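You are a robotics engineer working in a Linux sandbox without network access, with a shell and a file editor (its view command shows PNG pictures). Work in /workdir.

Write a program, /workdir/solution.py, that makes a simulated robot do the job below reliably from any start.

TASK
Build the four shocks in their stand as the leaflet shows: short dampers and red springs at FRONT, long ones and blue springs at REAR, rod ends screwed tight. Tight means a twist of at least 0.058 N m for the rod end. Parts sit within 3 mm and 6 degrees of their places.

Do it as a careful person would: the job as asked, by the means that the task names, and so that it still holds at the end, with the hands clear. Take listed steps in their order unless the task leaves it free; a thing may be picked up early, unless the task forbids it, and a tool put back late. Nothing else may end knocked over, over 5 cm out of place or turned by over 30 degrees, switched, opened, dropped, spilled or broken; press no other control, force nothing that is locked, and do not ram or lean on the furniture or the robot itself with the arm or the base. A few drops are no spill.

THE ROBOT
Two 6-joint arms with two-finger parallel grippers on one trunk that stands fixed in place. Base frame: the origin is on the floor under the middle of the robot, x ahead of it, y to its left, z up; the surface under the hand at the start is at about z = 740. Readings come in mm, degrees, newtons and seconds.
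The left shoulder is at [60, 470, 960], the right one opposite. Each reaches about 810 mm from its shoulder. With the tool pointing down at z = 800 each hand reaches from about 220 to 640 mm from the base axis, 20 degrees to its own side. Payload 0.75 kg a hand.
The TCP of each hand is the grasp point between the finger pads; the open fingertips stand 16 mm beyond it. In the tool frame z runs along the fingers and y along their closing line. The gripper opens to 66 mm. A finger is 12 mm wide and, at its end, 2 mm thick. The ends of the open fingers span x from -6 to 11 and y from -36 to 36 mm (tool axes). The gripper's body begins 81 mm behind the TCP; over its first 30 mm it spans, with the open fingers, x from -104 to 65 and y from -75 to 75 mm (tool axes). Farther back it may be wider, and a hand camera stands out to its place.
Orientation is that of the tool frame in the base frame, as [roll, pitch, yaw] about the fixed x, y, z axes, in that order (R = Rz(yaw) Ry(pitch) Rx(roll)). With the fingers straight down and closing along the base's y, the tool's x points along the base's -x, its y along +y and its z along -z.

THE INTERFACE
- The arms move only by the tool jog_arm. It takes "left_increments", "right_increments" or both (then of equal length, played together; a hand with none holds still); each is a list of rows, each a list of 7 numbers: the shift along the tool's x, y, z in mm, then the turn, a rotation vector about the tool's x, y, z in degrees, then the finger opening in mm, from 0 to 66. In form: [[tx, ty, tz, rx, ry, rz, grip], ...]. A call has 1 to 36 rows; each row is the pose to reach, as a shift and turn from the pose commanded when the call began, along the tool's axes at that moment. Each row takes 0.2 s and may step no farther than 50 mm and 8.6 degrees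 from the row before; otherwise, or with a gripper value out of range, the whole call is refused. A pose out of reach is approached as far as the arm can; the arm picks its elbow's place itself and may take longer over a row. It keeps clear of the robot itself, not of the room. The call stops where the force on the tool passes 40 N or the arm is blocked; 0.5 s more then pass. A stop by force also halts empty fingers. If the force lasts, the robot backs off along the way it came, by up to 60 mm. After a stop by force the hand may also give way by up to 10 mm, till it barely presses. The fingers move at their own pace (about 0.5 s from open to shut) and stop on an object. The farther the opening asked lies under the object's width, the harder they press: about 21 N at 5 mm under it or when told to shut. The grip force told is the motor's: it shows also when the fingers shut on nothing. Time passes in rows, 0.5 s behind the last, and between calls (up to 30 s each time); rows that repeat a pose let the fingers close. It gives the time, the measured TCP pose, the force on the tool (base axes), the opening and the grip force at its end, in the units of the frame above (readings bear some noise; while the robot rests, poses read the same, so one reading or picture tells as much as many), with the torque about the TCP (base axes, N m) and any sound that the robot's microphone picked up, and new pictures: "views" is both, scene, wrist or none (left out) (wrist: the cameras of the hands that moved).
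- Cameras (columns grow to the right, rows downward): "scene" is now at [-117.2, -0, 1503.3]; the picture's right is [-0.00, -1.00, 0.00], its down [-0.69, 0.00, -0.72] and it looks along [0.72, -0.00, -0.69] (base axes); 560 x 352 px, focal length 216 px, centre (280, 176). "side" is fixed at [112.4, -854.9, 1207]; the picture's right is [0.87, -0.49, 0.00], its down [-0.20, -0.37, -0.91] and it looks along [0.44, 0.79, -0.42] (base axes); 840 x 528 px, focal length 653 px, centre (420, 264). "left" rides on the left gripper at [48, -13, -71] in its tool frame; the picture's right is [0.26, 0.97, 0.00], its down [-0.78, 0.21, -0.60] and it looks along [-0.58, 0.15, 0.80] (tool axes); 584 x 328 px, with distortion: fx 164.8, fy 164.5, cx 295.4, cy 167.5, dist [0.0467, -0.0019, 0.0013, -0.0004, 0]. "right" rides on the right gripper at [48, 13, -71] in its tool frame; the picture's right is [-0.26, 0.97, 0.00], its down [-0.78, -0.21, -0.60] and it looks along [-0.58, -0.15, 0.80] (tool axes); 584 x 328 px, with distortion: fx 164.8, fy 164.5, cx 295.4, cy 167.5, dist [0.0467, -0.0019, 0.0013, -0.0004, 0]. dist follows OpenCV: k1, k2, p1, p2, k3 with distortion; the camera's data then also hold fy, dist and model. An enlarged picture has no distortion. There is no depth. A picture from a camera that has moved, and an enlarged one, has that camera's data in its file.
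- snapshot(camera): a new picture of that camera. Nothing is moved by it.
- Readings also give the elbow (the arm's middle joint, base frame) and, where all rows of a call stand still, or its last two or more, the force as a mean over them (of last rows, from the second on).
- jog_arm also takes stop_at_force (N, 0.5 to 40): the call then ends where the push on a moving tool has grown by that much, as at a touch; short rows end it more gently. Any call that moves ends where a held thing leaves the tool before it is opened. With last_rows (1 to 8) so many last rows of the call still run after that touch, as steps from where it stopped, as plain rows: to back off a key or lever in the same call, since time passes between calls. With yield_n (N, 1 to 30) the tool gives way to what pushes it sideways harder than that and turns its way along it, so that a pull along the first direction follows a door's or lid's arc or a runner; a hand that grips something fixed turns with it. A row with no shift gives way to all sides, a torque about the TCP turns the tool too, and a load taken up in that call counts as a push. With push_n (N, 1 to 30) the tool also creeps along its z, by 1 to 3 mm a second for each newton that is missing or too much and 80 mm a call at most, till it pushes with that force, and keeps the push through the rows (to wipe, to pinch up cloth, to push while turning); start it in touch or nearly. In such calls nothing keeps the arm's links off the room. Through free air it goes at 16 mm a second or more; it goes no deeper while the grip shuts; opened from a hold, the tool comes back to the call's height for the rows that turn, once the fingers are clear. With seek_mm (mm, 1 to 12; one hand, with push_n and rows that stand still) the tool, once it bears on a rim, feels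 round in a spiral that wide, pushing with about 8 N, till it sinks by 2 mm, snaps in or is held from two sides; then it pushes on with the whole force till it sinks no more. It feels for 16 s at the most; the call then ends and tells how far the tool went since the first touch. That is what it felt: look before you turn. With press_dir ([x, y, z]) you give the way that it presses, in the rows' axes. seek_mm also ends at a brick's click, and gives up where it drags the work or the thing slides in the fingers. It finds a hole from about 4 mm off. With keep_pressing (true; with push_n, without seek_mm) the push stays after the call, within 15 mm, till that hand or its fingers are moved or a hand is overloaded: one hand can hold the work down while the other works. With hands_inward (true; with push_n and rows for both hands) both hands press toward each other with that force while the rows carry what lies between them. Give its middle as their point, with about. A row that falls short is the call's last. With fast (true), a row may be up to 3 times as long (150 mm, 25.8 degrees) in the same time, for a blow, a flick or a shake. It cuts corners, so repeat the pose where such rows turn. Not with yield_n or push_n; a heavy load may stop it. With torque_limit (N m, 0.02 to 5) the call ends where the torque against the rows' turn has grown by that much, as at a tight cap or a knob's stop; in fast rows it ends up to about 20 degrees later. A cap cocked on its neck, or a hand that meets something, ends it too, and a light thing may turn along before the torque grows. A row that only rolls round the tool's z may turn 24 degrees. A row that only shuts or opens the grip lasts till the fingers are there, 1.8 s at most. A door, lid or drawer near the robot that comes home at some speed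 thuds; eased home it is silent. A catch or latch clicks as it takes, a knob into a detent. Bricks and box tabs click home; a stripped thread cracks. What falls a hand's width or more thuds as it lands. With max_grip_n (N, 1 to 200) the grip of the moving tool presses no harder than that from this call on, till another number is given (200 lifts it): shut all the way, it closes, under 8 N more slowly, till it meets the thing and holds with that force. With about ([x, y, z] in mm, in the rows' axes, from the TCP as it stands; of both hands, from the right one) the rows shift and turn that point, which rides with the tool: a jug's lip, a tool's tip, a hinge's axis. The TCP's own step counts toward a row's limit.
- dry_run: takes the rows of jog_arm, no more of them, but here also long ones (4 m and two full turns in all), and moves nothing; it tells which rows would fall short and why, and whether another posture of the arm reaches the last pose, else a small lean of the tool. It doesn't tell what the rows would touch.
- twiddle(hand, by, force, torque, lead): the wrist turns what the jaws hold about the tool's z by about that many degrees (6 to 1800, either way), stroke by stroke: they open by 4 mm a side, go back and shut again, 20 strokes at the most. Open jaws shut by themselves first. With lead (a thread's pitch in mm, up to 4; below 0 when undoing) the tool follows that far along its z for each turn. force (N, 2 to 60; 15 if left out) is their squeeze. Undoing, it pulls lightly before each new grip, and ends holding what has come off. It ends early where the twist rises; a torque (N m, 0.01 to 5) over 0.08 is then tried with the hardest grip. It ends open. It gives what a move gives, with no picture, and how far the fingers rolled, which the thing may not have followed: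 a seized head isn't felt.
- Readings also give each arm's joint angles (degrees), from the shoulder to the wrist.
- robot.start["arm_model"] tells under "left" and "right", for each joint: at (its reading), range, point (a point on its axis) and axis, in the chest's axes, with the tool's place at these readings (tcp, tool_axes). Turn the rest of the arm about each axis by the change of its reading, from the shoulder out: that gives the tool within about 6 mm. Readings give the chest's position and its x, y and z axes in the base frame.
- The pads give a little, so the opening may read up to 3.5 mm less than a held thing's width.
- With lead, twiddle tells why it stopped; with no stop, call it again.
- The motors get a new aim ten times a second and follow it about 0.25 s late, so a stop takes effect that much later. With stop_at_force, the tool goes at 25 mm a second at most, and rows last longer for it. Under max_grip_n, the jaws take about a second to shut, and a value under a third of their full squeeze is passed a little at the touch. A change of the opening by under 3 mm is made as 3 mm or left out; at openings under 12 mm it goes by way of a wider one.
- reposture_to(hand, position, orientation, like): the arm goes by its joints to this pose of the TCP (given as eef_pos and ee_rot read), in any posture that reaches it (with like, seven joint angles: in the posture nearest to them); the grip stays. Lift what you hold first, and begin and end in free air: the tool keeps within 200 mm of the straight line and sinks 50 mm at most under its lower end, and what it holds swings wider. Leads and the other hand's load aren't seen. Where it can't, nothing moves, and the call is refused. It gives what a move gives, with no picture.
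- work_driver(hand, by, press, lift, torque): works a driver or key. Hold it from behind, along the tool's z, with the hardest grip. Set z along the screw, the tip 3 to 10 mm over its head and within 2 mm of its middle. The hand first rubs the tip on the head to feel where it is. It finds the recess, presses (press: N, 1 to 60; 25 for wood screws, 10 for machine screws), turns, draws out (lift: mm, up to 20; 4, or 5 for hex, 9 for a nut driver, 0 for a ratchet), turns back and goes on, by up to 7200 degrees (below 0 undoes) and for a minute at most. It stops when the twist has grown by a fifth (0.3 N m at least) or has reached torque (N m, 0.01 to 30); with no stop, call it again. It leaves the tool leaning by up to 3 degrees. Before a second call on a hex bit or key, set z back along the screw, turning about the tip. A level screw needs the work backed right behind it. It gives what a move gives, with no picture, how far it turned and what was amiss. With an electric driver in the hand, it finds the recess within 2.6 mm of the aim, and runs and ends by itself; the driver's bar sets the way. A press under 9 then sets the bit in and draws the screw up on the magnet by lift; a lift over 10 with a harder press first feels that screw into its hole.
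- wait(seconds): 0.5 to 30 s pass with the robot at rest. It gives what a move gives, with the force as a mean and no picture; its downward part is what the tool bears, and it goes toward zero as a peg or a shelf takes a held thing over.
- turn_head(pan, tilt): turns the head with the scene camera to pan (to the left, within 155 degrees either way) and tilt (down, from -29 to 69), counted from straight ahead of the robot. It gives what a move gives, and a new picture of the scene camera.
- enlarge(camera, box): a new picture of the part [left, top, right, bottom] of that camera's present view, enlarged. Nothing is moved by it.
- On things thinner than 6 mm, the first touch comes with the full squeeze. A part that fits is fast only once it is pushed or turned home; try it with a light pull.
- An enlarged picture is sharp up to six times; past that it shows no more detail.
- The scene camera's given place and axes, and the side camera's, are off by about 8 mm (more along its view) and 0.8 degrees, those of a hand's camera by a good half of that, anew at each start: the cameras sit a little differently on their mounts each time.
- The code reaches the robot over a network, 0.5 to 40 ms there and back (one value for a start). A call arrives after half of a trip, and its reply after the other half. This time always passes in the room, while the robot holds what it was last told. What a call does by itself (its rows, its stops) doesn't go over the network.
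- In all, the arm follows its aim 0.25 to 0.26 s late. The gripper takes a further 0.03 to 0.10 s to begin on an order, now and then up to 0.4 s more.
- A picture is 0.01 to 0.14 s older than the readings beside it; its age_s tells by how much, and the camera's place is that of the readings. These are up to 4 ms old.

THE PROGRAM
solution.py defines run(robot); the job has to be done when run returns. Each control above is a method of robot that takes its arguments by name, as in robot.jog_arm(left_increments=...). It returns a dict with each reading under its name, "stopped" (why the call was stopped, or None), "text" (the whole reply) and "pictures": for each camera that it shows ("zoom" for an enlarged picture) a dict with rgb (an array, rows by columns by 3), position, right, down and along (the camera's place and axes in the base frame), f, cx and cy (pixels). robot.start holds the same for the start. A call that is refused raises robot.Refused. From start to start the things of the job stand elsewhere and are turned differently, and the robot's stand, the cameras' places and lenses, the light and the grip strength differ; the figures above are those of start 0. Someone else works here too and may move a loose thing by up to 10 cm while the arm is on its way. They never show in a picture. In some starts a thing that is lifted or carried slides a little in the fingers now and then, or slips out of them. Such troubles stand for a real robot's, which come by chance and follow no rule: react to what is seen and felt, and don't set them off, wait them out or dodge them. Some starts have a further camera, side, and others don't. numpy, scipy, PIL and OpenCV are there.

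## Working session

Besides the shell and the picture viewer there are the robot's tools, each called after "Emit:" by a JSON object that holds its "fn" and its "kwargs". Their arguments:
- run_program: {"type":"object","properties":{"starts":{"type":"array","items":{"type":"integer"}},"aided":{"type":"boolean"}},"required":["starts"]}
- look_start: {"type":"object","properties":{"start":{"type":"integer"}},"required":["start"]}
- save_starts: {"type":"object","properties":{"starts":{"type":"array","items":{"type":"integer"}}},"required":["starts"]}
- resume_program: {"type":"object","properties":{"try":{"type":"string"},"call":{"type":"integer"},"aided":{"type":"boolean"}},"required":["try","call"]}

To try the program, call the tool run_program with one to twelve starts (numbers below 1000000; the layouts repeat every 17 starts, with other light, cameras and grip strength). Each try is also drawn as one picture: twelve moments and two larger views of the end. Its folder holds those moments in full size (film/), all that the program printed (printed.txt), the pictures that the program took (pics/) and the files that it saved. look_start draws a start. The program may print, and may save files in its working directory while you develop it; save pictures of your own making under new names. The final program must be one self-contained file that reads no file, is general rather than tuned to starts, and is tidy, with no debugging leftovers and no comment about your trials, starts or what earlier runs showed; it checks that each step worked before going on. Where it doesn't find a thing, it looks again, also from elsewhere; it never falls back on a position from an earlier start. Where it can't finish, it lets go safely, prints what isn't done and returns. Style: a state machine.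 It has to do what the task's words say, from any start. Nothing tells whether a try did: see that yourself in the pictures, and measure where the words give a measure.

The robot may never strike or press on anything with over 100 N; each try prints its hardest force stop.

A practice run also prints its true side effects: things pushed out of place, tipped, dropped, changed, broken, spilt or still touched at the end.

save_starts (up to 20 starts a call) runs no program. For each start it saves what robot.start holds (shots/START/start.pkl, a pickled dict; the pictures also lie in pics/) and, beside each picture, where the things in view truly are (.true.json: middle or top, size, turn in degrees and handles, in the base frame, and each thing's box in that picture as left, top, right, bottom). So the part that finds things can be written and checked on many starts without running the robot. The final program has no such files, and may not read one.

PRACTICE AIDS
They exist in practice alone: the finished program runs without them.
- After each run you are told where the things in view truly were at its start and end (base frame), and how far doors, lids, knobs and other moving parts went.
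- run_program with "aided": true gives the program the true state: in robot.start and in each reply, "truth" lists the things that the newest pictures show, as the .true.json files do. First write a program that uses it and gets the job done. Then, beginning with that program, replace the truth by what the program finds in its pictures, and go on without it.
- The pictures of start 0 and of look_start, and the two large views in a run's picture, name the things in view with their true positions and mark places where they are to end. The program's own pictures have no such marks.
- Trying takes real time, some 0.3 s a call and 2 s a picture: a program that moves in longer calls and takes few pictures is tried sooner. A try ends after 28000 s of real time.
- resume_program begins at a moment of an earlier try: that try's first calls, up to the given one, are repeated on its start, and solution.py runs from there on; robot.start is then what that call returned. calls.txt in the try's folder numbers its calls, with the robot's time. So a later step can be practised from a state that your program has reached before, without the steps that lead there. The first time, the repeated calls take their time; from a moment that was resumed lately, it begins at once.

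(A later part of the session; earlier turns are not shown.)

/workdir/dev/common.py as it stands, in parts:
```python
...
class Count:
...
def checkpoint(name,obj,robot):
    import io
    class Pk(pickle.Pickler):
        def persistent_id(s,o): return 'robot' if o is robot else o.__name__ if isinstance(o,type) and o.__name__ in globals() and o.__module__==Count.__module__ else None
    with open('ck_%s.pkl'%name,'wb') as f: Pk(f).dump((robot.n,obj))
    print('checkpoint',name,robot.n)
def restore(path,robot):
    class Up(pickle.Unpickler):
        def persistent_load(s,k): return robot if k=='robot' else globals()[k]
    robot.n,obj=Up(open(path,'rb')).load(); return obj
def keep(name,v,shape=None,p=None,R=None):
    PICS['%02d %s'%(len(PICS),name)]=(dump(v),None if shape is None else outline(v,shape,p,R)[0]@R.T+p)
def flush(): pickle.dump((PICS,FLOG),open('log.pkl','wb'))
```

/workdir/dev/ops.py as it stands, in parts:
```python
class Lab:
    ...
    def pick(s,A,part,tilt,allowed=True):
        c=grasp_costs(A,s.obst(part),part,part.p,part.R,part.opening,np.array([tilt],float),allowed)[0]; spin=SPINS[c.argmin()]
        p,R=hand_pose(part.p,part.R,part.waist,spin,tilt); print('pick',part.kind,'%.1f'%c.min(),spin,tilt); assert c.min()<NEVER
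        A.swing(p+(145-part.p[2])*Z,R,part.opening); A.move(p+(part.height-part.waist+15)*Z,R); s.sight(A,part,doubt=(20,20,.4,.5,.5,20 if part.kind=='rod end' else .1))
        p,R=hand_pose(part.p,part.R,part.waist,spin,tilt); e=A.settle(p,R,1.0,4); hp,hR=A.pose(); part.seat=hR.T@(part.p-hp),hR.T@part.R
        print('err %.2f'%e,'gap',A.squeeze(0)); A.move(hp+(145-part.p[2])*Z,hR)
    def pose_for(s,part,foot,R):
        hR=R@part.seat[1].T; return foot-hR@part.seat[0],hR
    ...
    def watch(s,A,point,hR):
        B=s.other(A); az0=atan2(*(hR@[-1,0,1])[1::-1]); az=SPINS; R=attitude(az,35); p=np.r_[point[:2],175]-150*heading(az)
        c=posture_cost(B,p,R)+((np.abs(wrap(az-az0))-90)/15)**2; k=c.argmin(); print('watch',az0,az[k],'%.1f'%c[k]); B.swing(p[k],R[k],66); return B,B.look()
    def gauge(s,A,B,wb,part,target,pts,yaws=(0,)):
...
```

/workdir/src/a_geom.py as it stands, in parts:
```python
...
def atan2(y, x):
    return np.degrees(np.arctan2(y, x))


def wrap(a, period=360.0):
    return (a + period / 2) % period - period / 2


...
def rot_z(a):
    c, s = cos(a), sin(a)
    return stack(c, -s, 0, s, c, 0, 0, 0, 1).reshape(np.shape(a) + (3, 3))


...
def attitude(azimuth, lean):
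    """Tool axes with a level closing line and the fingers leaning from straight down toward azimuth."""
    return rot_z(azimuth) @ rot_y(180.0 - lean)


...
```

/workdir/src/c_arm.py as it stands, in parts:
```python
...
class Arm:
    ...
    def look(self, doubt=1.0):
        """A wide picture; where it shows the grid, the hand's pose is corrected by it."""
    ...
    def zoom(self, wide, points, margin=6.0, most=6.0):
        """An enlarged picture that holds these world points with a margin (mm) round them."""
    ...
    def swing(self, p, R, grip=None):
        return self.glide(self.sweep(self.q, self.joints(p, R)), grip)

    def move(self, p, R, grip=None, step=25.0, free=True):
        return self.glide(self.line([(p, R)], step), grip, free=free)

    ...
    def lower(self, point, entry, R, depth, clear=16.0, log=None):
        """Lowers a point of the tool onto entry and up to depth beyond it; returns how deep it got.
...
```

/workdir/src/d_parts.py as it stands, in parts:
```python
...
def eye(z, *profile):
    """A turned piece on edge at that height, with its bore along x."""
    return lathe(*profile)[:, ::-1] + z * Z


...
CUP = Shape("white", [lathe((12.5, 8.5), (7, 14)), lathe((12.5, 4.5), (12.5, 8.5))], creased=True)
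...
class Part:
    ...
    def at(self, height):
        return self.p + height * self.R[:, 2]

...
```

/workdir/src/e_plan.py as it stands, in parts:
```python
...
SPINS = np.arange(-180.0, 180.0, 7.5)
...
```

```bash
cd /workdir && cat src/d_parts.py src/d_sight.py src/e_plan.py
```

```text
# ---------------------------------------------------------------- the parts and the gripper

def ring(radius, z, count=32):
    a = np.arange(count) * 360.0 / count
    return stack(radius * cos(a), radius * sin(a), z)


def lathe(*profile):
    """Corner points of a convex turned piece with these (radius, height) steps."""
    return np.concatenate([ring(radius, z) for radius, z in profile])


def eye(z, *profile):
    """A turned piece on edge at that height, with its bore along x."""
    return lathe(*profile)[:, ::-1] + z * Z


def patch(half_x, half_y, y):
    return np.array([[sx * half_x, y + sy * half_y, 0.0] for sx in (-1, 1) for sy in (-1, 1)])


def block(xs, ys, zs, step):
    """Points over the surface of a box."""
    axes = [np.linspace(low, high, int((high - low) / step) + 2) for low, high in (xs, ys, zs)]
    points = np.stack(np.meshgrid(*axes), -1).reshape(-1, 3)
    return points[((points == points.min(0)) | (points == points.max(0))).any(1)]


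PAD = np.array([2.7, 0.0, 11.0])    # middle of the fingertips' pads in the tool frame
FINGER = np.array([[-68, -30, 26, 5, 31], [-40, -27, 26, 4, 29], [-20, -18, 18, 3, 19],
                   [0, -9, 12, 1, 9], [16, -2, 8, 0, 2]], float)    # z, x from, x to, y from, y to
HAND = [((-40, 30), (-76, 76), (-108, -68)), ((-45, 28), (-32, 32), (-240, -108)),
        ((-117, -55), (-28, 28), (-152, -92)), ((40, 70), (-24, 24), (-88, -60))]
HAND_POINTS = np.concatenate([block(*box, step=18) for box in HAND])


def finger_points(gap, zs=(16, 12, 7, 1, -6, -14, -22, -31, -40, -54, -68)):
    x0, x1, y0, y1 = (np.interp(zs, FINGER[:, 0], column) for column in FINGER.T[1:])
    finger = np.concatenate([stack(x, y + gap / 2, zs) for x in (x0, (x0 + x1) / 2, x1) for y in (y0, y1)])
    return finger, finger * [1, -1, 1]


def gripper_points(gap):
    return np.concatenate([*finger_points(gap), HAND_POINTS])


class Shape:
    """Convex pieces of one colour, and covers that may hide some of their outline.

    On a creased shape each piece's outline also shows against the pieces listed after it.
    """

    def __init__(self, colour, pieces, covers=(), solid=True, creased=False):
        self.colour, self.pieces, self.covers = colour, list(pieces), list(covers)
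        self.solid, self.creased, self.roughness = solid, creased, 0.06 if solid else 0.3


def damper_shape(extra, tab=False):
    pieces = [lathe((9.75, 35), (9.75, 64.5 + extra), (6.7, 66.8 + extra)), lathe((6.7, 66.8 + extra), (5.8, 73 + extra))]
    if tab:
        pieces.append(np.array([[x * sx, y * sy, z] for x, y, z in ((3.1, 3.4, 0), (3.1, 6, 3.8), (3.1, 6, 14.7))
                                for sx in (-1, 1) for sy in (-1, 1)]))
    return Shape("black", pieces, [lathe((11.5, 14.7), (11.5, 24.5)), lathe((13, 28), (13, 35))])


CUP = Shape("white", [lathe((12.5, 8.5), (7, 14)), lathe((12.5, 4.5), (12.5, 8.5))], creased=True)
STAND_TOP = 25.5
SLOT_PLACES = 56.0 * np.array([1.5, 0.5, -0.5, -1.5])    # along the stand, from FRONT to REAR
STAND = [Shape("red", [patch(19, 12, 56)]), Shape("blue", [patch(19, 12, -56)]),
         Shape("black", [patch(3.9, 6.4, y) for y in SLOT_PLACES])]
ROD_END = Shape("black", [lathe((5.1, 0), (5.5, 0.4), (5.5, 9.7), (3.7, 13)),
                          eye(18, (6.1, -3.7), (7, -2.9), (7, 2.9), (6.1, 3.7))])


class Part:
    """A part with its foot at p and its axis along R's z; an eye's bore runs along R's x."""

    def __init__(self, kind, long, p, R=np.eye(3)):
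        self.kind, self.long, self.p, self.R = kind, long, np.array(p, float), R
        extra = 16.0 * long
        # Outline as (radius, top) steps, height and width at which it is gripped, and the opening for that.
        self.steps, self.waist, self.width, self.opening = {
            "damper": ([(13, 35), (9.75, 73 + extra), (2, 108 + extra)], 54 + extra, 19.5, 30),
            "spring": ([(12.5, 58 + extra)], 44 + extra, 25, 36),
            "cup": ([(12.5, 9), (9.5, 14)], 8.5, 25, 36),
            "rod end": ([(7, 25)], 18, 14, 26)}[kind]
        self.height = self.steps[-1][1]
        self.shape = {"damper": damper_shape(extra), "cup": CUP, "rod end": ROD_END,
                      "spring": Shape("blue" if long else "red", [lathe((11.9, 0.3), (11.9, 57.7 + extra))], solid=False)}[kind]

    def hull(self):
        """Sets of points round the part as it stands, one for each step of its outline."""
        bottoms = [0] + [top for _, top in self.steps]
        return [lathe((radius, bottom), (radius, top)) @ self.R.T + self.p for (radius, top), bottom in zip(self.steps, bottoms)]

    def at(self, height):
        return self.p + height * self.R[:, 2]

    def upright(self):
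        return self.R[2, 2] > 0.9

    def posts(self):
        """The part as upright posts: rows of x, y, radius and top."""
        if self.upright():
            return [[*self.at(top)[:2], radius, self.at(top)[2]] for radius, top in self.steps]
        rows = []
        for height in np.linspace(3, self.height - 3, int(self.height / 9) + 1):
            radius = next(radius for radius, top in self.steps if top >= height)
            rows.append([*self.at(height)[:2], radius, self.at(height)[2] + radius])
        return rows


class Obstacles:
    """Everything on the mat as upright posts and slabs; higher is always clearer."""

    def __init__(self, posts, slabs):
        self.posts, self.slabs = np.array(posts, float).reshape(-1, 4), slabs

    def ceiling(self):
        return max(self.posts[:, 3].max(initial=0), 60.0) + 14

    def clearance(self, points):
        """The least distance from each set of points to an obstacle."""
        points = points.astype(np.float32)
        low, high = points.reshape(-1, 3).min(0) - 30, points.reshape(-1, 3).max(0) + 30
        x, y, z = np.moveaxis(points, -1, 0)
        least = np.full(points.shape[:-2], 30.0)

        def distance(aside, above):
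            outside = np.hypot(np.maximum(aside, 0), np.maximum(above, 0))
            return (outside + np.minimum(np.maximum(aside, above), 0)).min(-1)

        for px, py, radius, top in self.posts.astype(np.float32):
            if low[0] < px < high[0] and low[1] < py < high[1] and low[2] < top:
                least = np.minimum(least, distance(np.hypot(x - px, y - py) - radius, z - top))
        for middle, yaw, half, top, slope in self.slabs:
            u, v = np.moveaxis((points[..., :2] - middle[:2]) @ rot_z(yaw)[:2, :2], -1, 0)
            aside = np.maximum(np.abs(u - slope * z) - half[0], np.abs(v) - half[1])
            least = np.minimum(least, distance(aside, z - top))
        return least


# ---------------------------------------------------------------- fitting shapes to pictures

def evidence(view, shape, point):
    """Where the picture has the shape's colour; a spring's coils are closed into one patch."""
    colour = view.colour(shape.colour)
    if shape.solid:
        return colour
    reach = 7.0 * view.scale(point)
    key = shape.colour, round(np.log(reach) * 4)
    if key not in view.maps:
        pad = int(reach) + 2
        away = cv2.distanceTransform(np.pad(colour < 0.5, pad, constant_values=True).astype(np.uint8), cv2.DIST_L2, 5)
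        depth = cv2.distanceTransform((away < reach).astype(np.uint8), cv2.DIST_L2, 5)[pad:-pad, pad:-pad]
        view.maps[key] = cv2.GaussianBlur(ramp(depth - reach, -1.0, 1.0).astype(np.float32), (0, 0), 1.0)
    return view.maps[key]


def outline(view, shape, p, R, spacing=0.8):
    """Points of the shape (in its own frame) that make its outline in the view, and the outward normals."""
    hulls = []
    for points in shape.pieces + shape.covers:
        uv = view.project(points @ R.T + p)
        order = cv2.convexHull(uv.astype(np.float32), returnPoints=False)[:, 0]
        along = np.roll(uv[order], -1, 0) - uv[order]
        hulls.append((points[order], uv[order], unit(along[:, ::-1] * [1, -1]), norm(along)))
    found, scale = [], view.scale(p)
    for k, (points, uv, normals, lengths) in enumerate(hulls[:len(shape.pieces)]):
        ends = np.cumsum(lengths)
        at = np.arange(0, ends[-1], max(spacing * scale, ends[-1] / 150))
        edge = np.searchsorted(ends, at, "right")
        share = ((ends[edge] - at) / lengths[edge])[:, None]
        spots = share * points[edge] + (1 - share) * np.roll(points, -1, 0)[edge]
        beyond = view.project(spots @ R.T + p) + 0.3 * scale * normals[edge]
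        free = np.ones(len(at), bool)
        for _, corners, outward, _ in hulls[:k] + ([] if shape.creased else hulls[k + 1:]):
            free &= (beyond @ outward.T - dot(corners, outward)).max(1) > 0
        found.append((spots[free], normals[edge][free]))
    return [np.concatenate(column) for column in zip(*found)]


def match(view, shape, p, R, shifts=np.zeros((1, 3)), gap=1.5):
    """For each shift of the pose: how far the shape's colour is inside its outline and not outside (1 at best)."""
    points, normals = outline(view, shape, p, R, spacing=1.6)
    if len(points) < 5:
        return np.zeros(len(shifts))
    step = max(gap * view.scale(p), 1.5) * normals
    uv = view.project(points @ R.T + p + shifts[:, None])
    colour = evidence(view, shape, p)
    seen = view.inside(uv + step) * (1 - sample(view.blocked, uv + step)) * (1 - sample(view.blocked, uv - step))
    inner, outer = sample(colour, uv - step), sample(colour, uv + step)
    return (seen * inner * (1 - (0.5 if shape.creased else 0.8) * outer)).sum(1) / np.maximum(seen.sum(1), 0.45 * len(points))


def spread(radius, step, axes=(X, Y)):
    """Shifts that fill a disc."""
    ticks = step * np.arange(-int(radius / step), int(radius / step) + 1)
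    shifts = np.stack(np.meshgrid(ticks, ticks), -1).reshape(-1, 2)
    return shifts[norm(shifts) <= radius] @ np.array(axes)


def search(view, shape, poses, shifts):
    """The best of these poses under the best of these shifts, as (score, p, R)."""
    best = (-1.0, None, None)
    for p, R in poses:
        scores = match(view, shape, p, R, shifts)
        if scores.max() > best[0]:
            best = scores.max(), p + shifts[scores.argmax()], R
    return best


def edges(view, shape, p, R, reach):
    """The outline's points in view, their normals, and where along these the picture has the shape's edge."""
    points, normals = outline(view, shape, p, R)
    scale = view.scale(p)
    uv = view.project(points @ R.T + p)
    side = int(max(0.35 * scale, 2))
    span = int(max(reach * scale, 2))
    band = uv[:, None] + normals[:, None] * np.arange(-span - side, span + side + 1)[:, None]
    near = slice(span, span + 2 * side + 1)
    seen = view.inside(band[:, near]).all(1) & (sample(view.blocked, band[:, near]).max(1) < 0.5)
    points, normals, uv, band = points[seen], normals[seen], uv[seen], band[seen]
    if not seen.any():
        return points, normals, np.zeros(0), np.zeros(0)
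    colour = sample(evidence(view, shape, p), band)
    values = np.sqrt(sample(view.rgb, band) / view.mat[1]) if shape.solid else colour[..., None]
    slope = norm(ndimage.gaussian_filter1d(values, max(1.0, 0.08 * scale), axis=1, order=1, mode="nearest"))
    usable = view.inside(band, 2) * (1 - sample(view.blocked, band))
    strength = (slope * usable)[:, side:-side] * colour[:, :-2 * side] * (1 - (0.4 if shape.creased else 0.9) * colour[:, 2 * side:])
    strength *= 1 - 0.4 * np.linspace(-1, 1, 2 * span + 1) ** 2
    peak, rows = strength[:, 1:-1].argmax(1) + 1, np.arange(len(points))
    before, top, after = (slope[rows, peak + side + k] for k in (-1, 0, 1))
    fine = np.clip(0.5 * (before - after) / np.minimum(before - 2 * top + after, -1e-6), -1, 1)
    quality = np.minimum(strength[rows, peak] / 0.012, 1) ** 2
    return points, normals, dot(uv, normals) + peak - span + fine, quality


def fit(views, shapes, p, R, doubt, pivot=None, frame=np.eye(3), start=None, reaches=(2.5, 1.5, 0.8, 0.5)):
    """Refines a pose by the shapes' edges in the views; returns it and the share of the outline that fits.

    doubt holds the standard errors of the given pose: shifts along the frame's axes and turns round the pivot.
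    """
    pivot, doubt = p if pivot is None else pivot, np.array(doubt, float)

    def posed(x):
        turn = rot(frame @ x[3:])
        return pivot + turn @ (p - pivot) + frame @ x[:3], turn @ R

    x, share = np.zeros(6), 0.0
    if start is not None:
        x[3:] = rotvec(start[1] @ R.T) @ frame
        x[:3] = (start[0] - posed(x)[0]) @ frame
    for reach in reaches:
        found = [(view, shape, *edges(view, shape, *posed(x), reach)) for view in views for shape in shapes]
        quality = np.concatenate([item[-1] for item in found])
        if len(quality) < 10:
            return *posed(x), 0.0

        def misfit(x):
            now_p, now_R = posed(x)
            return np.concatenate([(seen - dot(view.project(points @ now_R.T + now_p), normals)) / view.scale(p)
                                   for view, _, points, normals, seen, _ in found])

        noise = np.concatenate([np.full(len(points), shape.roughness + 0.5 / view.scale(p)) for view, shape, points, *_ in found])
        for step in range(4):
            error = misfit(x)
            slope = np.array([error - misfit(x + 0.01 * e) for e in np.eye(6)]).T / 0.01
            weight = quality / (2 * noise) ** 2 / (1 + (error / np.maximum(reach * 0.6 ** step, 1.5 * noise)) ** 2) ** 2
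            x = x + np.linalg.solve(slope.T @ (slope * weight[:, None]) + np.diag(doubt ** -2),
                                    slope.T @ (weight * error) - x / doubt ** 2)
        share = ((np.abs(misfit(x)) < 0.15 + 1.5 * noise) & (quality > 0.3)).mean()
    return *posed(x), share
# ---------------------------------------------------------------- grasp planning

TILTS = np.arange(-35.0, 61.0, 5.0)
SPINS = np.arange(-180.0, 180.0, 7.5)
NEVER = 1000.0


def hand_pose(p, R, height, spin, tilt):
    """The tool's pose with its pads that high on the axis of a part at (p, R)."""
    tool = R @ attitude(spin, tilt)
    return p + height * R[:, 2] - tool @ PAD, tool


def posture_cost(arm, p, R):
    """Grows as the arm nears a joint limit, full stretch or a straight wrist."""
    q = arm.joints(p, R)
    room = stack(arm.margin(q) / 10, (q[..., 2] - 12) / 24, (q[..., 4] - 12) / 18).min(-1)
    return np.where(room > 0.15, 10 * np.clip(1 - room, 0, 1) ** 2, NEVER) + np.abs(q[..., 3]) / 90


def access_cost(arm, obstacles, p, R, lift, gap, allowed=True):
    """Cost of coming straight down by lift to each pose and working there with that opening."""
    cost = np.where(allowed, np.max([posture_cost(arm, p + h * Z, R) for h in np.linspace(0, lift, 4)], 0), NEVER)
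    fit = cost < NEVER
    if fit.any():
        points = gripper_points(gap) @ R[fit].mT + p[fit][:, None]
        floor = points[..., 2] - np.where(gripper_points(gap)[:, 2] > 5, -6.0, 1.0)
        room = np.minimum(obstacles.clearance(points), floor.min(1))
        cost[fit] += np.where(room > 1.0, 14 * np.clip(1 - room / 8, 0, 1) ** 2, NEVER)
    return cost


def grasp_costs(arm, obstacles, part, p, R, gap, tilts=TILTS, allowed=True):
    """Cost by tilt and spin of holding the part at the pose (p, R), from and back to clear height."""
    hand_p, hand_R = hand_pose(p, R, part.waist, SPINS[None], tilts[:, None])
    level = np.abs(hand_R[..., 2, 1]) < 0.2
    return access_cost(arm, obstacles, hand_p, hand_R, max(obstacles.ceiling() - p[2], 20), gap, level & allowed)
```

```bash
cd /workdir && cat dev/common.py dev/ops.py dev/t5.py dev/t7.py; cat exp/lib.py; cat sh.py build.sh
```

```text
import pickle,time
np.set_printoptions(precision=2,suppress=True,linewidth=200)
def calib(robot):
    arms=[Arm(robot,'right'),Arm(robot,'left')]
    for A in arms: A.anchor(A.joints(np.array([300,-A.mirror*330,280.]),attitude(0,0)))
    for A in arms:
        m=A.mirror; t=time.process_time()
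        for k,(x,y,z,az,ln) in enumerate([(330,330,170,20,0),(330,330,170,-60,0),(330,330,170,100,0),(300,80,170,55,0),(400,50,180,50,35),(380,150,170,85,30),(400,300,170,-15,30),(430,420,170,10,25),(400,420,170,10,-20),(520,100,180,40,20),(250,420,300,0,0)]):
            A.swing(np.array([x,-m*y,z*1.]),attitude(m*az,ln))
            if k==10: break
            v=A.look(9.0 if len(A.sightings)<1 else 4.5 if len(A.sightings)<3 else 3.0)
            if v.errors is None: print('miss',k); continue
            A.sightings.append((A.q,v.p,v.R,v.errors)); r=A.calibrate()
        print(A.side,r.max(),A.calibration[12:15],time.process_time()-t)
    return arms
def park(A):
    p,R=A.pose()
    if p[2]<200: A.move(np.r_[p[:2],200],R)
    A.swing(np.array([250,-A.mirror*420,300.]),attitude(0,0))
def dump(v): return dict(v.__dict__,rgb=v.rgb.astype(np.uint8),blocked=v.blocked.astype(np.uint8),maps={})
import os,sys
FLOG=[]; PICS={}
_lf=Arm.learn_friction
def _lf2(self,lag,direction,slid):
    FLOG.append((self.side,self.q.copy(),lag,direction,slid,self.load(self.q),self.lag(self.q,direction),self.jitter())); _lf(self,lag,direction,slid)
Arm.learn_friction=_lf2
class Count:
    def __init__(s,robot,n=0): s.r=robot; s.n=n; s.start=robot.start; s.Refused=robot.Refused
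    def __getattr__(s,k):
        f=getattr(s.__dict__['r'],k)
        def g(**a):
            s.n+=1; return f(**a)
        return g
def checkpoint(name,obj,robot):
    import io
    class Pk(pickle.Pickler):
        def persistent_id(s,o): return 'robot' if o is robot else o.__name__ if isinstance(o,type) and o.__name__ in globals() and o.__module__==Count.__module__ else None
    with open('ck_%s.pkl'%name,'wb') as f: Pk(f).dump((robot.n,obj))
    print('checkpoint',name,robot.n)
def restore(path,robot):
    class Up(pickle.Unpickler):
        def persistent_load(s,k): return robot if k=='robot' else globals()[k]
    robot.n,obj=Up(open(path,'rb')).load(); return obj
def keep(name,v,shape=None,p=None,R=None):
    PICS['%02d %s'%(len(PICS),name)]=(dump(v),None if shape is None else outline(v,shape,p,R)[0]@R.T+p)
def flush(): pickle.dump((PICS,FLOG),open('log.pkl','wb'))
class Lab:
    def __init__(s,robot):
        s.robot=robot; s.Rr,s.L=calib(robot); s.setup()
    def setup(s):
        parts=[Part('damper',l,[x,y,7.3],rot_z(0)) for l,x,y,a in [(0,596,191,-100),(0,597,287,-93),(1,596,239,-86),(1,595,143,-79)]]
        parts+=[Part('spring',l,[x,y,0]) for l,x,y in [(0,484,225),(0,359,242),(1,400,164),(1,509,155)]]
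        parts+=[Part('cup',0,[x,y,0]) for x,y in [(481,-481),(553,-74),(305,-265),(447,-57)]]
        parts+=[Part('rod end',0,[x,y,13.5],rot_z(a+90)) for x,y,a in [(545,-289,-97),(549,-331,-87),(553,-372,-77)]]
        for p in parts: p.p+=[-2,1,0]
        s.parts=parts; s.stand=np.array([505.5,-50.5,STAND_TOP])
        s.slabs=[(s.stand,0,(23,121),STAND_TOP,0),(np.array([596,215]),0,(20,100),22,0),(np.array([549,-351]),5,(18,90),14,0),(np.array([740,0]),0,(50,200),300,0.3)]
        s.slots=[s.stand+y*Y for y in SLOT_PLACES]
        for A in (s.L,s.Rr): A.friction=A.FRICTION.copy(); A.friction_doubt=np.array([np.diag(r**2) for r in A.FRICTION_DOUBT])
    def obst(s,*ex): return Obstacles([r for p in s.parts if p not in ex for r in p.posts()],s.slabs)
    def other(s,A): return s.L if A is s.Rr else s.Rr
    def sight(s,A,part,radius=10,doubt=(20,20,.4,.5,.5,.1),name='sight',w=None):
        w=w or A.look(); z=A.zoom(w,[part.at(0),part.at(part.height)] if part.kind!='damper' else [part.at(35),part.at(part.height)],radius+10)
        sc,p,R=search(z,part.shape,[(part.p,part.R)],spread(radius,1.0)); p,R,sh=fit([z],[part.shape],p,R,doubt)
        print(name,part.kind,'%.2f %.2f'%(sc,sh),p-part.p,rotvec(R@part.R.T)); keep(name,z,part.shape,p,R); part.p,part.R=p,R
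    def pick(s,A,part,tilt,allowed=True):
        c=grasp_costs(A,s.obst(part),part,part.p,part.R,part.opening,np.array([tilt],float),allowed)[0]; spin=SPINS[c.argmin()]
        p,R=hand_pose(part.p,part.R,part.waist,spin,tilt); print('pick',part.kind,'%.1f'%c.min(),spin,tilt); assert c.min()<NEVER
        A.swing(p+(145-part.p[2])*Z,R,part.opening); A.move(p+(part.height-part.waist+15)*Z,R); s.sight(A,part,doubt=(20,20,.4,.5,.5,20 if part.kind=='rod end' else .1))
        p,R=hand_pose(part.p,part.R,part.waist,spin,tilt); e=A.settle(p,R,1.0,4); hp,hR=A.pose(); part.seat=hR.T@(part.p-hp),hR.T@part.R
        print('err %.2f'%e,'gap',A.squeeze(0)); A.move(hp+(145-part.p[2])*Z,hR)
    def pose_for(s,part,foot,R):
        hR=R@part.seat[1].T; return foot-hR@part.seat[0],hR
    def place_R(s,A,part,foot,yaws):
        Rs=rot_z(np.array(yaws,float))@part.seat[1].T; ps=foot-Rs@part.seat[0]
        c=access_cost(A,s.obst(part),ps,Rs,max(145-foot[2],20),part.opening); print('place cost %.1f'%c.min(),'yaw',yaws[c.argmin()]); assert c.min()<NEVER; return rot_z(yaws[c.argmin()])
    def watch(s,A,point,hR):
        B=s.other(A); az0=atan2(*(hR@[-1,0,1])[1::-1]); az=SPINS; R=attitude(az,35); p=np.r_[point[:2],175]-150*heading(az)
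        c=posture_cost(B,p,R)+((np.abs(wrap(az-az0))-90)/15)**2; k=c.argmin(); print('watch',az0,az[k],'%.1f'%c[k]); B.swing(p[k],R[k],66); return B,B.look()
    def gauge(s,A,B,wb,part,target,pts,yaws=(0,)):
        wa=A.look(); hp,hR=A.pose(); part.p,part.R=hp+hR@part.seat[0],hR@part.seat[1]
        pts=list(pts)+[part.at(0),part.at(min(part.height,part.waist))]
        views=[A.zoom(wa,pts,13),B.zoom(wb,pts,13)]
        views[1]=views[1].masked([f@hR.T+hp for f in finger_points(A.gap)])
        shape=damper_shape(16*part.long,True) if part.kind=='damper' else part.shape
        if target:
            shapes,tp,tR=target
            for v in views:
                ray=unit(tp-v.p); a=unit(np.cross(Z,ray)); fr=np.array([a,np.cross(ray,a),ray]).T
                p,R,sh=fit([v.masked(part.hull(),2)],shapes,tp,tR,[3,3,.3,.01,.01,.01],frame=fr); print(' reg %.2f'%sh,(p-tp)@fr); v.p=v.p-(p-tp)
                keep('target',v,shapes[-1],tp,tR)
            if shapes is STAND: views=[v.masked([x+tp for x in STAND[2].pieces],.3) for v in views]
        best=None
        for yaw in yaws:
            r=fit(views,[shape],part.p,part.R@rot_z(yaw),[3,3,3,5,5,8 if part.kind in('damper','rod end') else .1],pivot=part.at(part.waist))
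            if best is None or r[2]>best[2]: best=r
        p,R,sh=best; print('held',part.kind,'%.2f'%sh,p-part.p,rotvec(R@part.R.T)); part.seat=hR.T@(p-hp),hR.T@R; part.p,part.R=p,R
        for v in views: keep('held',v,shape,p,R)
    def put(s,A,part,entry,yaws,depth,target=None,pts=(),fityaws=(0,)):
        R=s.place_R(A,part,entry-depth*Z,yaws); p,hR=s.pose_for(part,entry,R); A.swing(p+max(145-entry[2],20)*Z,hR); A.move(p+18*Z,hR)
        B,wb=s.watch(A,entry,hR); s.gauge(A,B,wb,part,target,[entry]+list(pts),fityaws)
        if len(yaws)>2: R=rot_z(atan2(part.R[1,0],part.R[0,0]))
        o=[]; d=A.lower(part.seat[0],entry,s.pose_for(part,entry,R)[1],depth,log=o); print('depth %.1f'%d,' | '.join('%.1f %.1f %.1f'%tuple(x) for x in o[4:]))
        keep('down',B.zoom(wb,[entry,entry+40*Z],15)); part.p,part.R=entry-d*Z,R; return B,wb,d
    def release(s,A,part):
        A.squeeze(part.opening); p,R=A.pose(); A.move(p+(part.height-part.waist+25)*Z,R)
def run(robot):
    robot=Count(robot); s=restore('/workdir/runs/012_start0/ck_cal.pkl',robot); s.setup(); L,Rr=s.L,s.Rr
    try:
        d=s.parts[1]; s.pick(L,d,40,np.abs(SPINS+35)<22); e=s.slots[1]
        B,wb,dep=s.put(L,d,e,[0,180],17,(STAND,s.stand,np.eye(3)),[e+30*Y,e-30*Y],(-14,-7,0,7,14)); assert dep>8
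        s.release(L,d); s.sight(L,d,1,(.5,.5,3,3,3,.1),'seated'); s.sight(B,d,1,(.5,.5,3,3,3,.1),'seated',wb); print(d.p)
        p,R=L.pose(); L.move(np.r_[p[:2],200],R); park(B); checkpoint('damper',s,robot)
        sp=s.parts[4]; s.pick(L,sp,35)
        B,wb,dep=s.put(L,sp,d.at(73),SPINS,38); s.release(L,sp); s.sight(B,sp,1,(1,1,3,3,3,.1),'seated',wb); print(sp.p); park(L); park(Rr); checkpoint('spring',s,robot)
        c=s.parts[11]; s.pick(Rr,c,30)
        B,wb,dep=s.put(Rr,c,d.at(108),SPINS,19); s.release(Rr,c); s.sight(Rr,c,1,(2,2,2,3,3,.1),'seated'); s.sight(B,c,1,(2,2,2,3,3,.1),'seated',wb); print(c.p)
        p,R=Rr.pose(); Rr.move(np.r_[p[:2],200],R); park(B); checkpoint('cup',s,robot)
    finally: flush()
def run(robot):
    robot=Count(robot); s=restore('/workdir/runs/021_start0/ck_spring.pkl',robot); L,Rr=s.L,s.Rr
    try:
        d=s.parts[1]; d.p=s.slots[1]-14.7*Z; d.R=np.eye(3); s.parts[4].p=d.at(34); s.parts[4].R=np.eye(3)
        c=s.parts[11]; s.pick(Rr,c,30)
        B,wb,dep=s.put(Rr,c,d.at(108),SPINS,18); assert dep>10; s.release(Rr,c); c.p=d.at(88); c.R=np.eye(3); s.sight(Rr,c,1,(2,2,2,.3,.3,.1),'seated'); s.sight(B,c,1,(2,2,2,.3,.3,.1),'seated',wb); print(c.p)
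        p,R=Rr.pose(); Rr.move(np.r_[p[:2],200],R); park(B); checkpoint('cup',s,robot)
        e=s.parts[12]; s.pick(Rr,e,35,np.abs(wrap(SPINS-90,180))<1)
        entry=d.at(108); hR=attitude(85,35); R=hR@e.seat[1]; R=rot_z(atan2(R[1,0],R[0,0])); p,hR=s.pose_for(e,entry,R); Rr.swing(p+40*Z,hR); Rr.move(p+14*Z,hR)
        B,wb=s.watch(Rr,entry,hR); s.gauge(Rr,B,wb,e,None,[c.p]); checkpoint('hover',s,robot)
    finally: flush()
import glob,json,sys,pickle,os
import numpy as np
from PIL import Image
np.set_printoptions(precision=2,suppress=True,linewidth=200)
exec(''.join(open(f).read() for f in sorted(glob.glob('/workdir/src/*.py'))))
def loadpic(f):
    p=json.load(open(f[:-4]+'.json')); p['rgb']=np.array(Image.open(f).convert('RGB')); return p
def save(ims,fn='/workdir/v/a.png',cols=2):
    ims=[np.clip(i if i.ndim==3 else np.dstack([i]*3),0,255).astype(np.uint8) for i in ims]
    h=max(i.shape[0] for i in ims); w=max(i.shape[1] for i in ims); M=np.zeros((h*((len(ims)+cols-1)//cols),w*cols,3),np.uint8)
    for k,i in enumerate(ims): M[k//cols*h:k//cols*h+i.shape[0],k%cols*w:k%cols*w+i.shape[1]]=i
    Image.fromarray(M).save(fn)
def undump(d):
    v=View.__new__(View); v.__dict__.update(d); v.rgb=v.rgb.astype(np.float32); v.maps={}
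    v.blocked=d['blocked'].astype(np.float32) if 'blocked' in d else 0*v.rgb[...,0]
    if 'mat' not in d: v.mat=np.array([125,152,122.])
    return v
def label(im,t):
    im=np.clip(im,0,255).astype(np.uint8).copy(); cv2.putText(im,t,(3,14),0,0.45,(255,255,0),1); return im
def rectify(v,foot,axis,w,z0,z1,s=12,gain=1.0):
    side=unit(np.cross(foot+axis*(z0+z1)/2-v.p,axis)); us=np.arange(-w,w,1/s); zs=np.arange(z1,z0,-1/s)
    I=np.clip(255*(np.clip(sample(v.rgb,v.project(foot+us[None,:,None]*side+zs[:,None,None]*axis)),0,255)/255)**gain,0,255).astype(np.uint8).copy()
    for z in range(int(z0)+1,int(z1)):
        r=int((z1-z)*s); cv2.line(I,(0,r),(16 if z%5==0 else 7,r),(255,255,0))
        if z%5==0: cv2.putText(I,str(z),(18,r+4),0,.4,(255,255,0)); I[r,45::6]=(255,0,0)
    for u in range(-int(w),int(w)):
        c=int((u+w)*s); cv2.line(I,(c,0),(c,16 if u%5==0 else 7),(255,255,0))
        if u%5==0: I[::6,c]=(255,0,0)
    return I
def topview(v,c,hx,hy,z,s=4,step=10):
    xs=np.arange(c[0]+hx,c[0]-hx,-1/s); ys=np.arange(c[1]+hy,c[1]-hy,-1/s)
    I=np.clip(sample(v.rgb,v.project(stack(xs[:,None],ys[None],z))),0,255).astype(np.uint8).copy()
    for x in range(int(c[0]-hx)//step*step+step,int(c[0]+hx),step): r=int((c[0]+hx-x)*s); I[r,30::5]=(255,255,0); cv2.putText(I,str(x),(0,r+4),0,.35,(255,255,0))
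    for y in range(int(c[1]-hy)//step*step+step,int(c[1]+hy),step): r=int((c[1]+hy-y)*s); I[14::5,r]=(255,255,0); cv2.putText(I,str(y),(r-10,10),0,.3,(255,255,0))
    return I
def overlay(v,shape,p,R,t='',flip=True):
    I=np.clip(v.rgb+v.blocked[...,None]*[0,0,50],0,255).astype(np.uint8).copy(); pts,n=outline(v,shape,p,R)
    for u in v.project(pts@R.T+p): cv2.circle(I,tuple(np.clip(u*16,-1e6,1e6).astype(int).tolist()),10,(255,0,255),-1,cv2.LINE_AA,4)
    return label(I[::-1,::-1] if flip else I,t)
def show(run,sel=None,cols=4,sc=0.7,fn='/workdir/v/a.png',gain=1.0):
    PICS=pickle.load(open(glob.glob('/workdir/runs/%s*/log.pkl'%run)[0],'rb'))[0]; ims=[]
    for i,(k,(d,pts)) in enumerate(PICS.items()):
        if sel is not None and not any(s==i or isinstance(s,str) and s in k for s in sel): continue
        v=undump(d); I=np.clip(255*(v.rgb/255)**gain+v.blocked[...,None]*[0,0,30],0,255).astype(np.uint8).copy()
        if pts is not None:
            for u in v.project(pts): cv2.circle(I,tuple(np.clip(u*16,-1e6,1e6).astype(int).tolist()),12,(255,0,255),-1,cv2.LINE_AA,4)
        ims.append(label(cv2.resize(I[::-1,::-1] if I.shape[1]==584 else I,None,fx=sc,fy=sc,interpolation=cv2.INTER_AREA),k))
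    save(ims,fn,cols)
class FakeRobot:
    def __init__(s,n=0): s.start=pickle.load(open('/workdir/shots/%d/start.pkl'%n,'rb')); s.Refused=Exception
def table(c,tilts,lo=-90,hi=90):
    m=(SPINS>=lo)&(SPINS<=hi); print('   ',' '.join('%3d'%x for x in SPINS[m]))
    for t,r in zip(tilts,c): print('%3d'%t,' '.join('  .' if x>=NEVER else '%3d'%x for x in r[m]))
import sys
exec(open('/workdir/exp/lib.py').read())
a=sys.argv[1:]; kw=dict(x.split('=') for x in a if '=' in x); a=[x for x in a if '=' not in x]
sel=[]
for x in a[1:]:
    if x[0].isdigit(): r=[int(t) for t in x.split('-')]; sel+=list(range(r[0],r[-1]+1))
    else: sel.append(x)
show(a[0],sel or None,int(kw.get('c',4)),float(kw.get('s',.7)),gain=float(kw.get('g',1)))
#!/bin/bash
# build.sh [dev files...]: library + given dev files -> solution.py
cat src/*.py "$@" > solution.py; python3 -m py_compile solution.py
```

```bash
cd /workdir && cat exp/z4.py; ls exp v start0/pics; cat runs/022_start0/printed.txt | head -60; ls runs/022_start0 runs/022_start0/film; cat shots/0/pics/000_scene.true.json | head -c 2500
```

```text
exec(open('/workdir/exp/lib.py').read())
P=list(pickle.load(open('runs/022_start0/log.pkl','rb'))[0].values())
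f=np.array([505.5,-22.5,0]); ims=[rectify(undump(P[i][0]),f,Z,17,90,122,13,.8) for i in(4,5,8)]
ims+=[rectify(undump(P[8][0]),np.array([509.3,-19.5,0]),Z,17,124,156,13,.5),rectify(undump(P[7][0]),np.array([509.3,-19.5,0]),Z,17,124,156,13,.5),rectify(undump(P[2][0]),f,Z,17,90,122,13,.8)]
print([P[i][0]['p'] for i in (4,5,8,7,2)])
save(ims,cols=3)
exp:
an1.py
an2.py
an3.py
an4.py
an5.py
an6.py
an7.py
base.py
carve.py
f1.py
f2.py
f3.py
fr.py
grid.py
kin.py
lib.py
plot.py
rect.py
st1.py
st2.py
st3.py
z1.py
z2.py
z3.py
z4.py

start0/pics:
000_left.json
000_left.png
000_right.json
000_right.png
000_scene.json
000_scene.png
000_side.json
000_side.png

v:
a.png
b.png
side0.png
side12.png
side6.png
pick cup 0.4 -30.0 30
sight cup 0.33 0.69 [ 1.66 -0.1  -0.2 ] [-0.09 -0.07 -0.  ]
err 0.27 gap 23.9
place cost 1.4 yaw 75.0
watch 45.14306697966616 -37.5 0.6
held cup 0.41 [0.84 0.59 0.03] [ 1.93 -1.51 -0.  ]
depth 15.9 0.8 0.4 7.7 | 0.7 0.5 4.0 | 1.0 0.2 2.8 | -0.2 -0.6 0.5 | -0.4 -0.6 -1.1 | -1.0 -0.9 -2.3 | -0.9 -1.0 -2.5 | -0.9 -1.0 -2.8 | -0.4 -1.1 -3.1 | -0.5 -1.0 -4.1 | -0.6 -1.4 -6.4 | -0.1 -1.3 -7.7 | -0.2 -1.2 -9.2 | -0.7 -1.4 -11.5 | -0.5 -1.3 -13.7 | -0.7 -1.2 -15.7 | 0.2 -0.8 -15.7 | 0.8 -0.6 -15.9
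seated cup 0.41 0.36 [-0.03  0.28  3.04] [-0.  -0.1  0. ]
seated cup 0.49 0.39 [ 2.47 -2.56 -0.58] [0.09 0.15 0.  ]
[507.94 -24.78 101.26]
checkpoint cup 210
pick rod end 0.5 90.0 35
sight rod end 1.00 0.93 [ 2.56  0.17 -0.09] [-0.03  0.07  3.98]
err 0.44 gap 9.6
watch 84.99191372908784 -7.5 0.4
held rod end 0.51 [-0.42 -2.51 -0.16] [-1.25 -0.09 -4.81]
checkpoint hover 224
runs/022_start0:
calls.txt
ck_cup.pkl
ck_hover.pkl
film
film.png
log.pkl
pics
printed.txt
solution.py

runs/022_start0/film:
00_95s.png
01_108s.png
02_126s.png
03_146s.png
04_165s.png
05_185s.png
06_196s.png
07_220s.png
08_244s.png
09_279s.png
10_313s.png
11_330s.png
{"time_s": 0.0, "things": [{"name": "short damper", "centre": [596.0, 191.0, 801.0], "size": [26.0, 26.0, 108.0], "yaw": -100.0, "tilt": 0, "foot_top_z": [747.0, 855.0], "box": [235, 168, 239, 185]}, {"name": "red spring", "centre": [484.0, 225.0, 769.0], "size": [25.0, 25.0, 58.0], "yaw": -122.0, "tilt": 0, "foot_top_z": [740.0, 798.0], "box": [223, 194, 231, 206]}, {"name": "spring cup", "centre": [481.0, -481.0, 747.0], "size": [25.0, 25.0, 14.0], "yaw": -16.0, "tilt": 0, "foot_top_z": [740.0, 754.0]}, {"name": "short damper", "centre": [597.0, 287.0, 801.0], "size": [26.0, 26.0, 108.0], "yaw": -93.0, "tilt": 0, "foot_top_z": [747.0, 855.0], "box": [214, 168, 220, 185]}, {"name": "red spring", "centre": [359.0, 242.0, 769.0], "size": [25.0, 25.0, 58.0], "yaw": -51.0, "tilt": 0, "foot_top_z": [740.0, 798.0], "box": [213, 218, 221, 231]}, {"name": "spring cup", "centre": [553.0, -74.0, 747.0], "size": [25.0, 25.0, 14.0], "yaw": 103.0, "tilt": 0, "foot_top_z": [740.0, 754.0]}, {"name": "long damper", "centre": [596.0, 239.0, 809.0], "size": [26.0, 26.0, 124.0], "yaw": -86.0, "tilt": 0, "foot_top_z": [747.0, 871.0], "box": [225, 176, 230, 185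]}, {"name": "blue spring", "centre": [400.0, 164.0, 777.0], "size": [25.0, 25.0, 74.0], "yaw": 67.0, "tilt": 0, "foot_top_z": [740.0, 814.0], "box": [234, 207, 242, 222]}, {"name": "spring cup", "centre": [305.0, -265.0, 747.0], "size": [25.0, 25.0, 14.0], "yaw": -77.0, "tilt": 0, "foot_top_z": [740.0, 754.0], "box": [342, 236, 349, 242]}, {"name": "long damper", "centre": [595.0, 143.0, 809.0], "size": [26.0, 26.0, 124.0], "yaw": -79.0, "tilt": 0, "foot_top_z": [747.0, 871.0], "box": [245, 168, 250, 185]}, {"name": "blue spring", "centre": [509.0, 155.0, 777.0], "size": [25.0, 25.0, 74.0], "yaw": 105.0, "tilt": 0, "foot_top_z": [740.0, 814.0], "box": [239, 187, 247, 202]}, {"name": "spring cup", "centre": [447.0, -57.0, 747.0], "size": [25.0, 25.0, 14.0], "yaw": -5.0, "tilt": 0, "foot_top_z": [740.0, 754.0]}, {"name": "rod end", "centre": [545.0, -289.0, 766.0], "size": [14.0, 11.0, 25.0], "yaw": -97.0, "tilt": 0, "foot_top_z": [754.0, 779.0]}, {"name": "rod end", "centre": [549.0, -331.0, 766.0], "size": [14.0, 11.0, 25.0], "yaw": -87.0, "tilt": 0, "foot_top_z": [754.0, 779.0]}, {"name": "rod end", "centre": [553.0, -372.0, 766.0], "size": [14.0, 11.0, 25.0], "yaw": -77.0, "tilt": 0, "foot_top_z": [754.0, 779.0]}, {"name": "rod end", "centre": [579.0, -476.0, 745.0], "size": [14.0, 11.0, 25.0], "yaw": -148.0, "tilt":
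```

View /workdir/v/a.png

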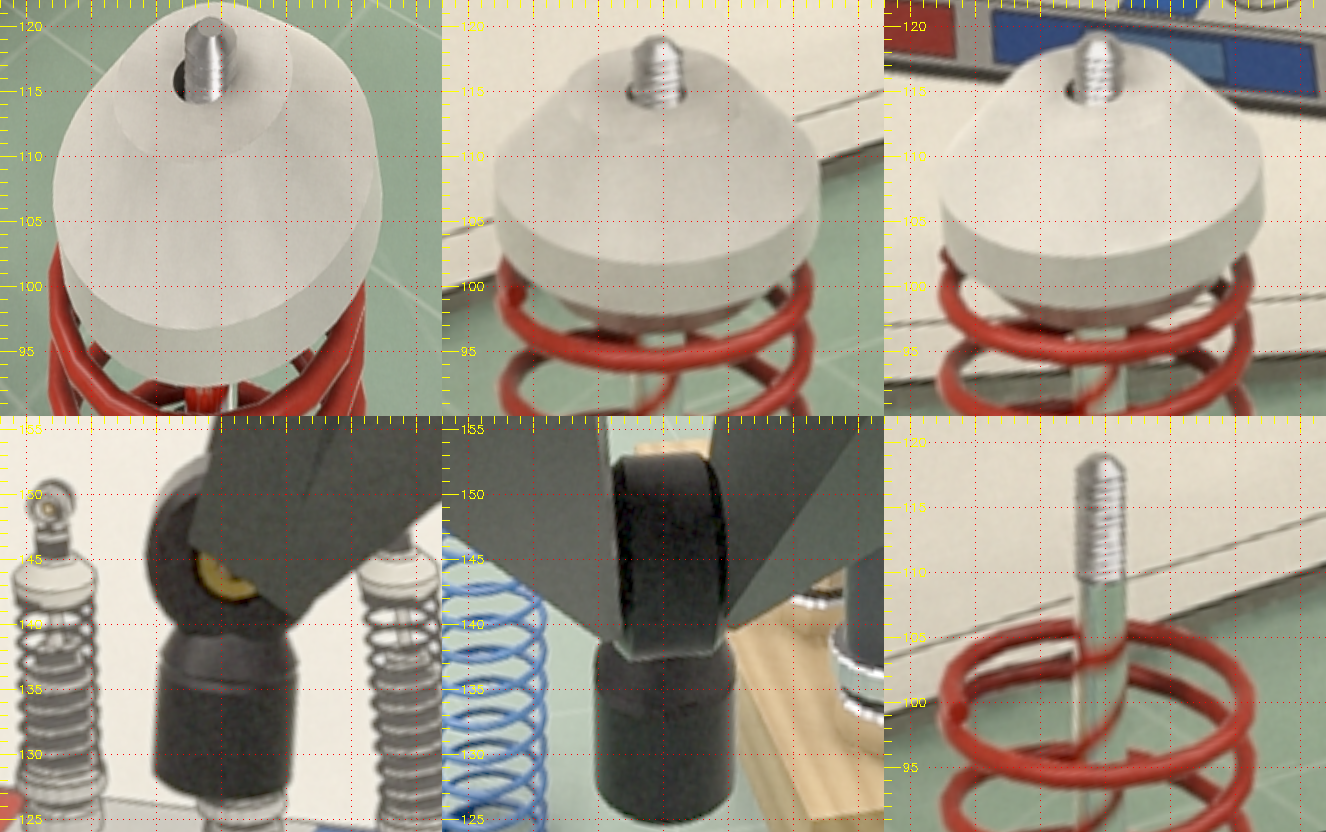

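View /workdir/start0/pics/000_side.png

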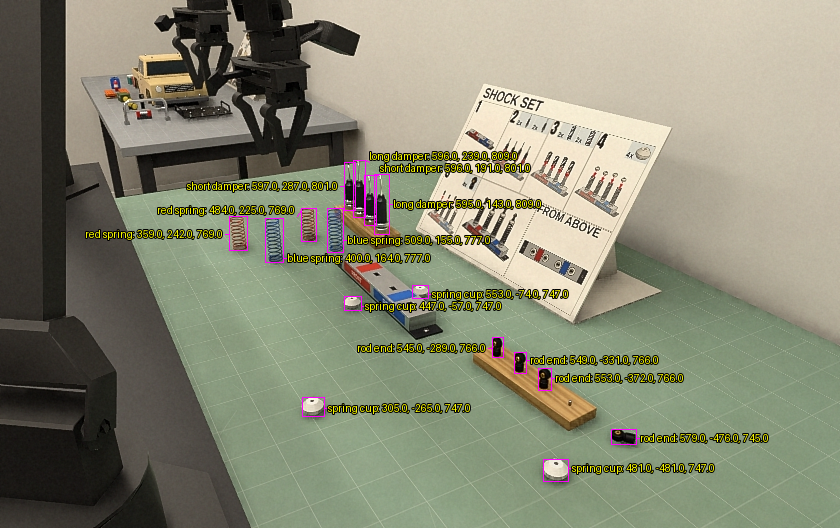

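```bash
cd /workdir && cat > dev/t8.py <<'EOF'
def run(robot):
    robot=Count(robot); s=restore('/workdir/runs/022_start0/ck_cup.pkl',robot); L,Rr=s.L,s.Rr
    try:
        d=s.parts[1]; c=s.parts[11]; c.p=np.array([505.5,-22.5,102.]); c.R=np.eye(3)
        e=s.parts[12]; s.pick(Rr,e,35,np.abs(wrap(SPINS,180))<1)
        entry=d.at(108); hR=attitude(88,35); R=hR@e.seat[1]; R=rot_z(atan2(R[1,0],R[0,0])); p,hR=s.pose_for(e,entry,R); Rr.swing(p+40*Z,hR); Rr.move(p+14*Z,hR); print('gap',Rr.gap)
        B,wb=s.watch(Rr,entry,hR); s.gauge(Rr,B,wb,e,([CUP],c.p,c.R),[c.p]); s.wb=wb; checkpoint('hover',s,robot)
        R=rot_z(atan2(e.R[1,0],e.R[0,0]))
        o=[]; dep=Rr.lower(e.seat[0],entry,s.pose_for(e,entry,R)[1],6,log=o); print('depth %.1f'%dep,' | '.join('%.1f %.1f %.1f'%tuple(x) for x in o[4:]))
        keep('down',B.zoom(wb,[entry,entry+25*Z],15)); keep('down',Rr.zoom(Rr.look(),[entry,entry+25*Z],15)); print(Rr.reply['text'])
        checkpoint('down',s,robot)
    finally: flush()
EOF
./build.sh dev/common.py dev/ops.py dev/t8.py
```

```text
(no output)
```

Emit:
{"fn": "resume_program", "kwargs": {"try": "022_start0", "call": 210}}

```text
start 0: the program ran to its end; ended at 347 s after 35 calls; force stops 0; side effects: rod end is still touched; picture: runs/023_start0/film.png
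truly, at the start (base frame, mm): short damper middle [596.0, 191.0, 801.0], turned -100.0 degrees; red spring middle [484.0, 225.0, 769.0], turned -122.0 degrees; spring cup middle [481.0, -481.0, 747.0], turned -16.0 degrees; short damper middle [597.0, 287.0, 801.0], turned -93.0 degrees; red spring middle [359.0, 242.0, 769.0], turned -51.0 degrees; spring cup middle [553.0, -74.0, 747.0], turned 103.0 degrees; long damper middle [596.0, 239.0, 809.0], turned -86.0 degrees; blue spring middle [400.0, 164.0, 777.0], turned 67.0 degrees; spring cup middle [305.0, -265.0, 747.0], turned -77.0 degrees; long damper middle [595.0, 143.0, 809.0], turned -79.0 degrees; blue spring middle [509.0, 155.0, 777.0], turned 105.0 degrees; spring cup middle [447.0, -57.0, 747.0], turned -5.0 degrees; rod end middle [545.0, -289.0, 766.0], turned -97.0 degrees; rod end middle [549.0, -331.0, 766.0], turned -87.0 degrees; rod end middle [553.0, -372.0, 766.0], turned -77.0 degrees; rod end middle [579.0, -476.0, 745.0], turned -148.0 degrees
truly, at the end (base frame, mm): short damper middle [596.0, 191.0, 801.0], turned -100.0 degrees; red spring middle [506.0, -22.0, 814.0], turned 175.0 degrees; spring cup middle [481.0, -481.0, 747.0], turned -16.0 degrees; short damper middle [506.0, -22.0, 805.0], turned -90.0 degrees; red spring middle [359.0, 242.0, 769.0], turned -51.0 degrees; spring cup middle [553.0, -74.0, 747.0], turned 103.0 degrees; long damper middle [596.0, 239.0, 809.0], turned -86.0 degrees; blue spring middle [400.0, 164.0, 777.0], turned 67.0 degrees; spring cup middle [305.0, -265.0, 747.0], turned -77.0 degrees; long damper middle [595.0, 143.0, 809.0], turned -79.0 degrees; blue spring middle [509.0, 155.0, 777.0], turned 105.0 degrees; spring cup middle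 [506.0, -22.0, 846.0], turned 52.0 degrees; rod end middle [507.0, -22.0, 870.0], turned -2.0 degrees; rod end middle [548.0, -332.0, 766.0], turned -86.0 degrees; rod end middle [552.0, -374.0, 766.0], turned -76.0 degrees; rod end middle [579.0, -476.0, 745.0], turned -148.0 degrees
pick rod end 2.6 0.0 35
sight rod end 1.00 0.99 [ 2.93 -0.68  0.  ] [-0.03  0.09  0.73]
err 0.77 gap 12.7
gap 12.7
watch 88.01198406124753 0.0 0.4
 reg 0.61 [-0.53 -0.23 -0.18]
 reg 0.37 [ 0.15 -0.13 -0.  ]
held rod end 0.98 [-0.55 -0.67  1.03] [1.15 2.75 2.15]
checkpoint hover 224
depth 1.5 0.5 0.6 6.2 | 0.4 0.1 5.5 | -1.1 0.3 1.8 | -1.1 -0.1 1.5 | -1.2 -0.1 0.4 | -0.9 -0.1 -0.8 | -0.2 -0.0 -1.2 | -0.1 0.1 -1.3 | 0.3 -0.1 -1.3 | 0.5 -0.0 -1.3 | 0.7 -0.1 -1.3 | 1.5 0.2 -1.4 | 1.9 -0.0 -1.5
clock: 346.6
left_eef_pos: [359.2, -23.0, 916.8]
left_ee_rot: [176.7, 36.0, 175.1]
left_contact_force: [-0.1, 2.6, -1.4]
left_wrist_torque: [-0.11, 0.03, -0.03]
left_finger_gap: 65.5
left_grip_force: 0.1
left_joint angles: [69.8, 39.4, 0.0, 65.3, -37.2, 66.7, 78.5]
left_elbow: [141.0, 248.0, 1153.9]
right_eef_pos: [510.0, -26.8, 887.1]
right_ee_rot: [-180.0, 36.4, -94.7]
right_contact_force: [9.3, 6.6, 9.8]
right_wrist_torque: [-0.14, 0.2, 0.14]
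right_finger_gap: 12.7
right_grip_force: 20.8
right_joint angles: [36.5, 46.1, 0.0, 58.8, 33.3, 54.3, -63.7]
right_elbow: [267.0, -317.0, 1124.9]
right joints allow a turn about the tool's z of: [240.0, -110.0]
chest position: [0.1, -0.1, 960.0]
chest axes: [[1.0, 0.0, 0.0002], [0.0, 1.0, 0.0], [-0.0002, 0.0, 1.0]]
head pan, tilt: [0.0, 43.9]
checkpoint down 245
```

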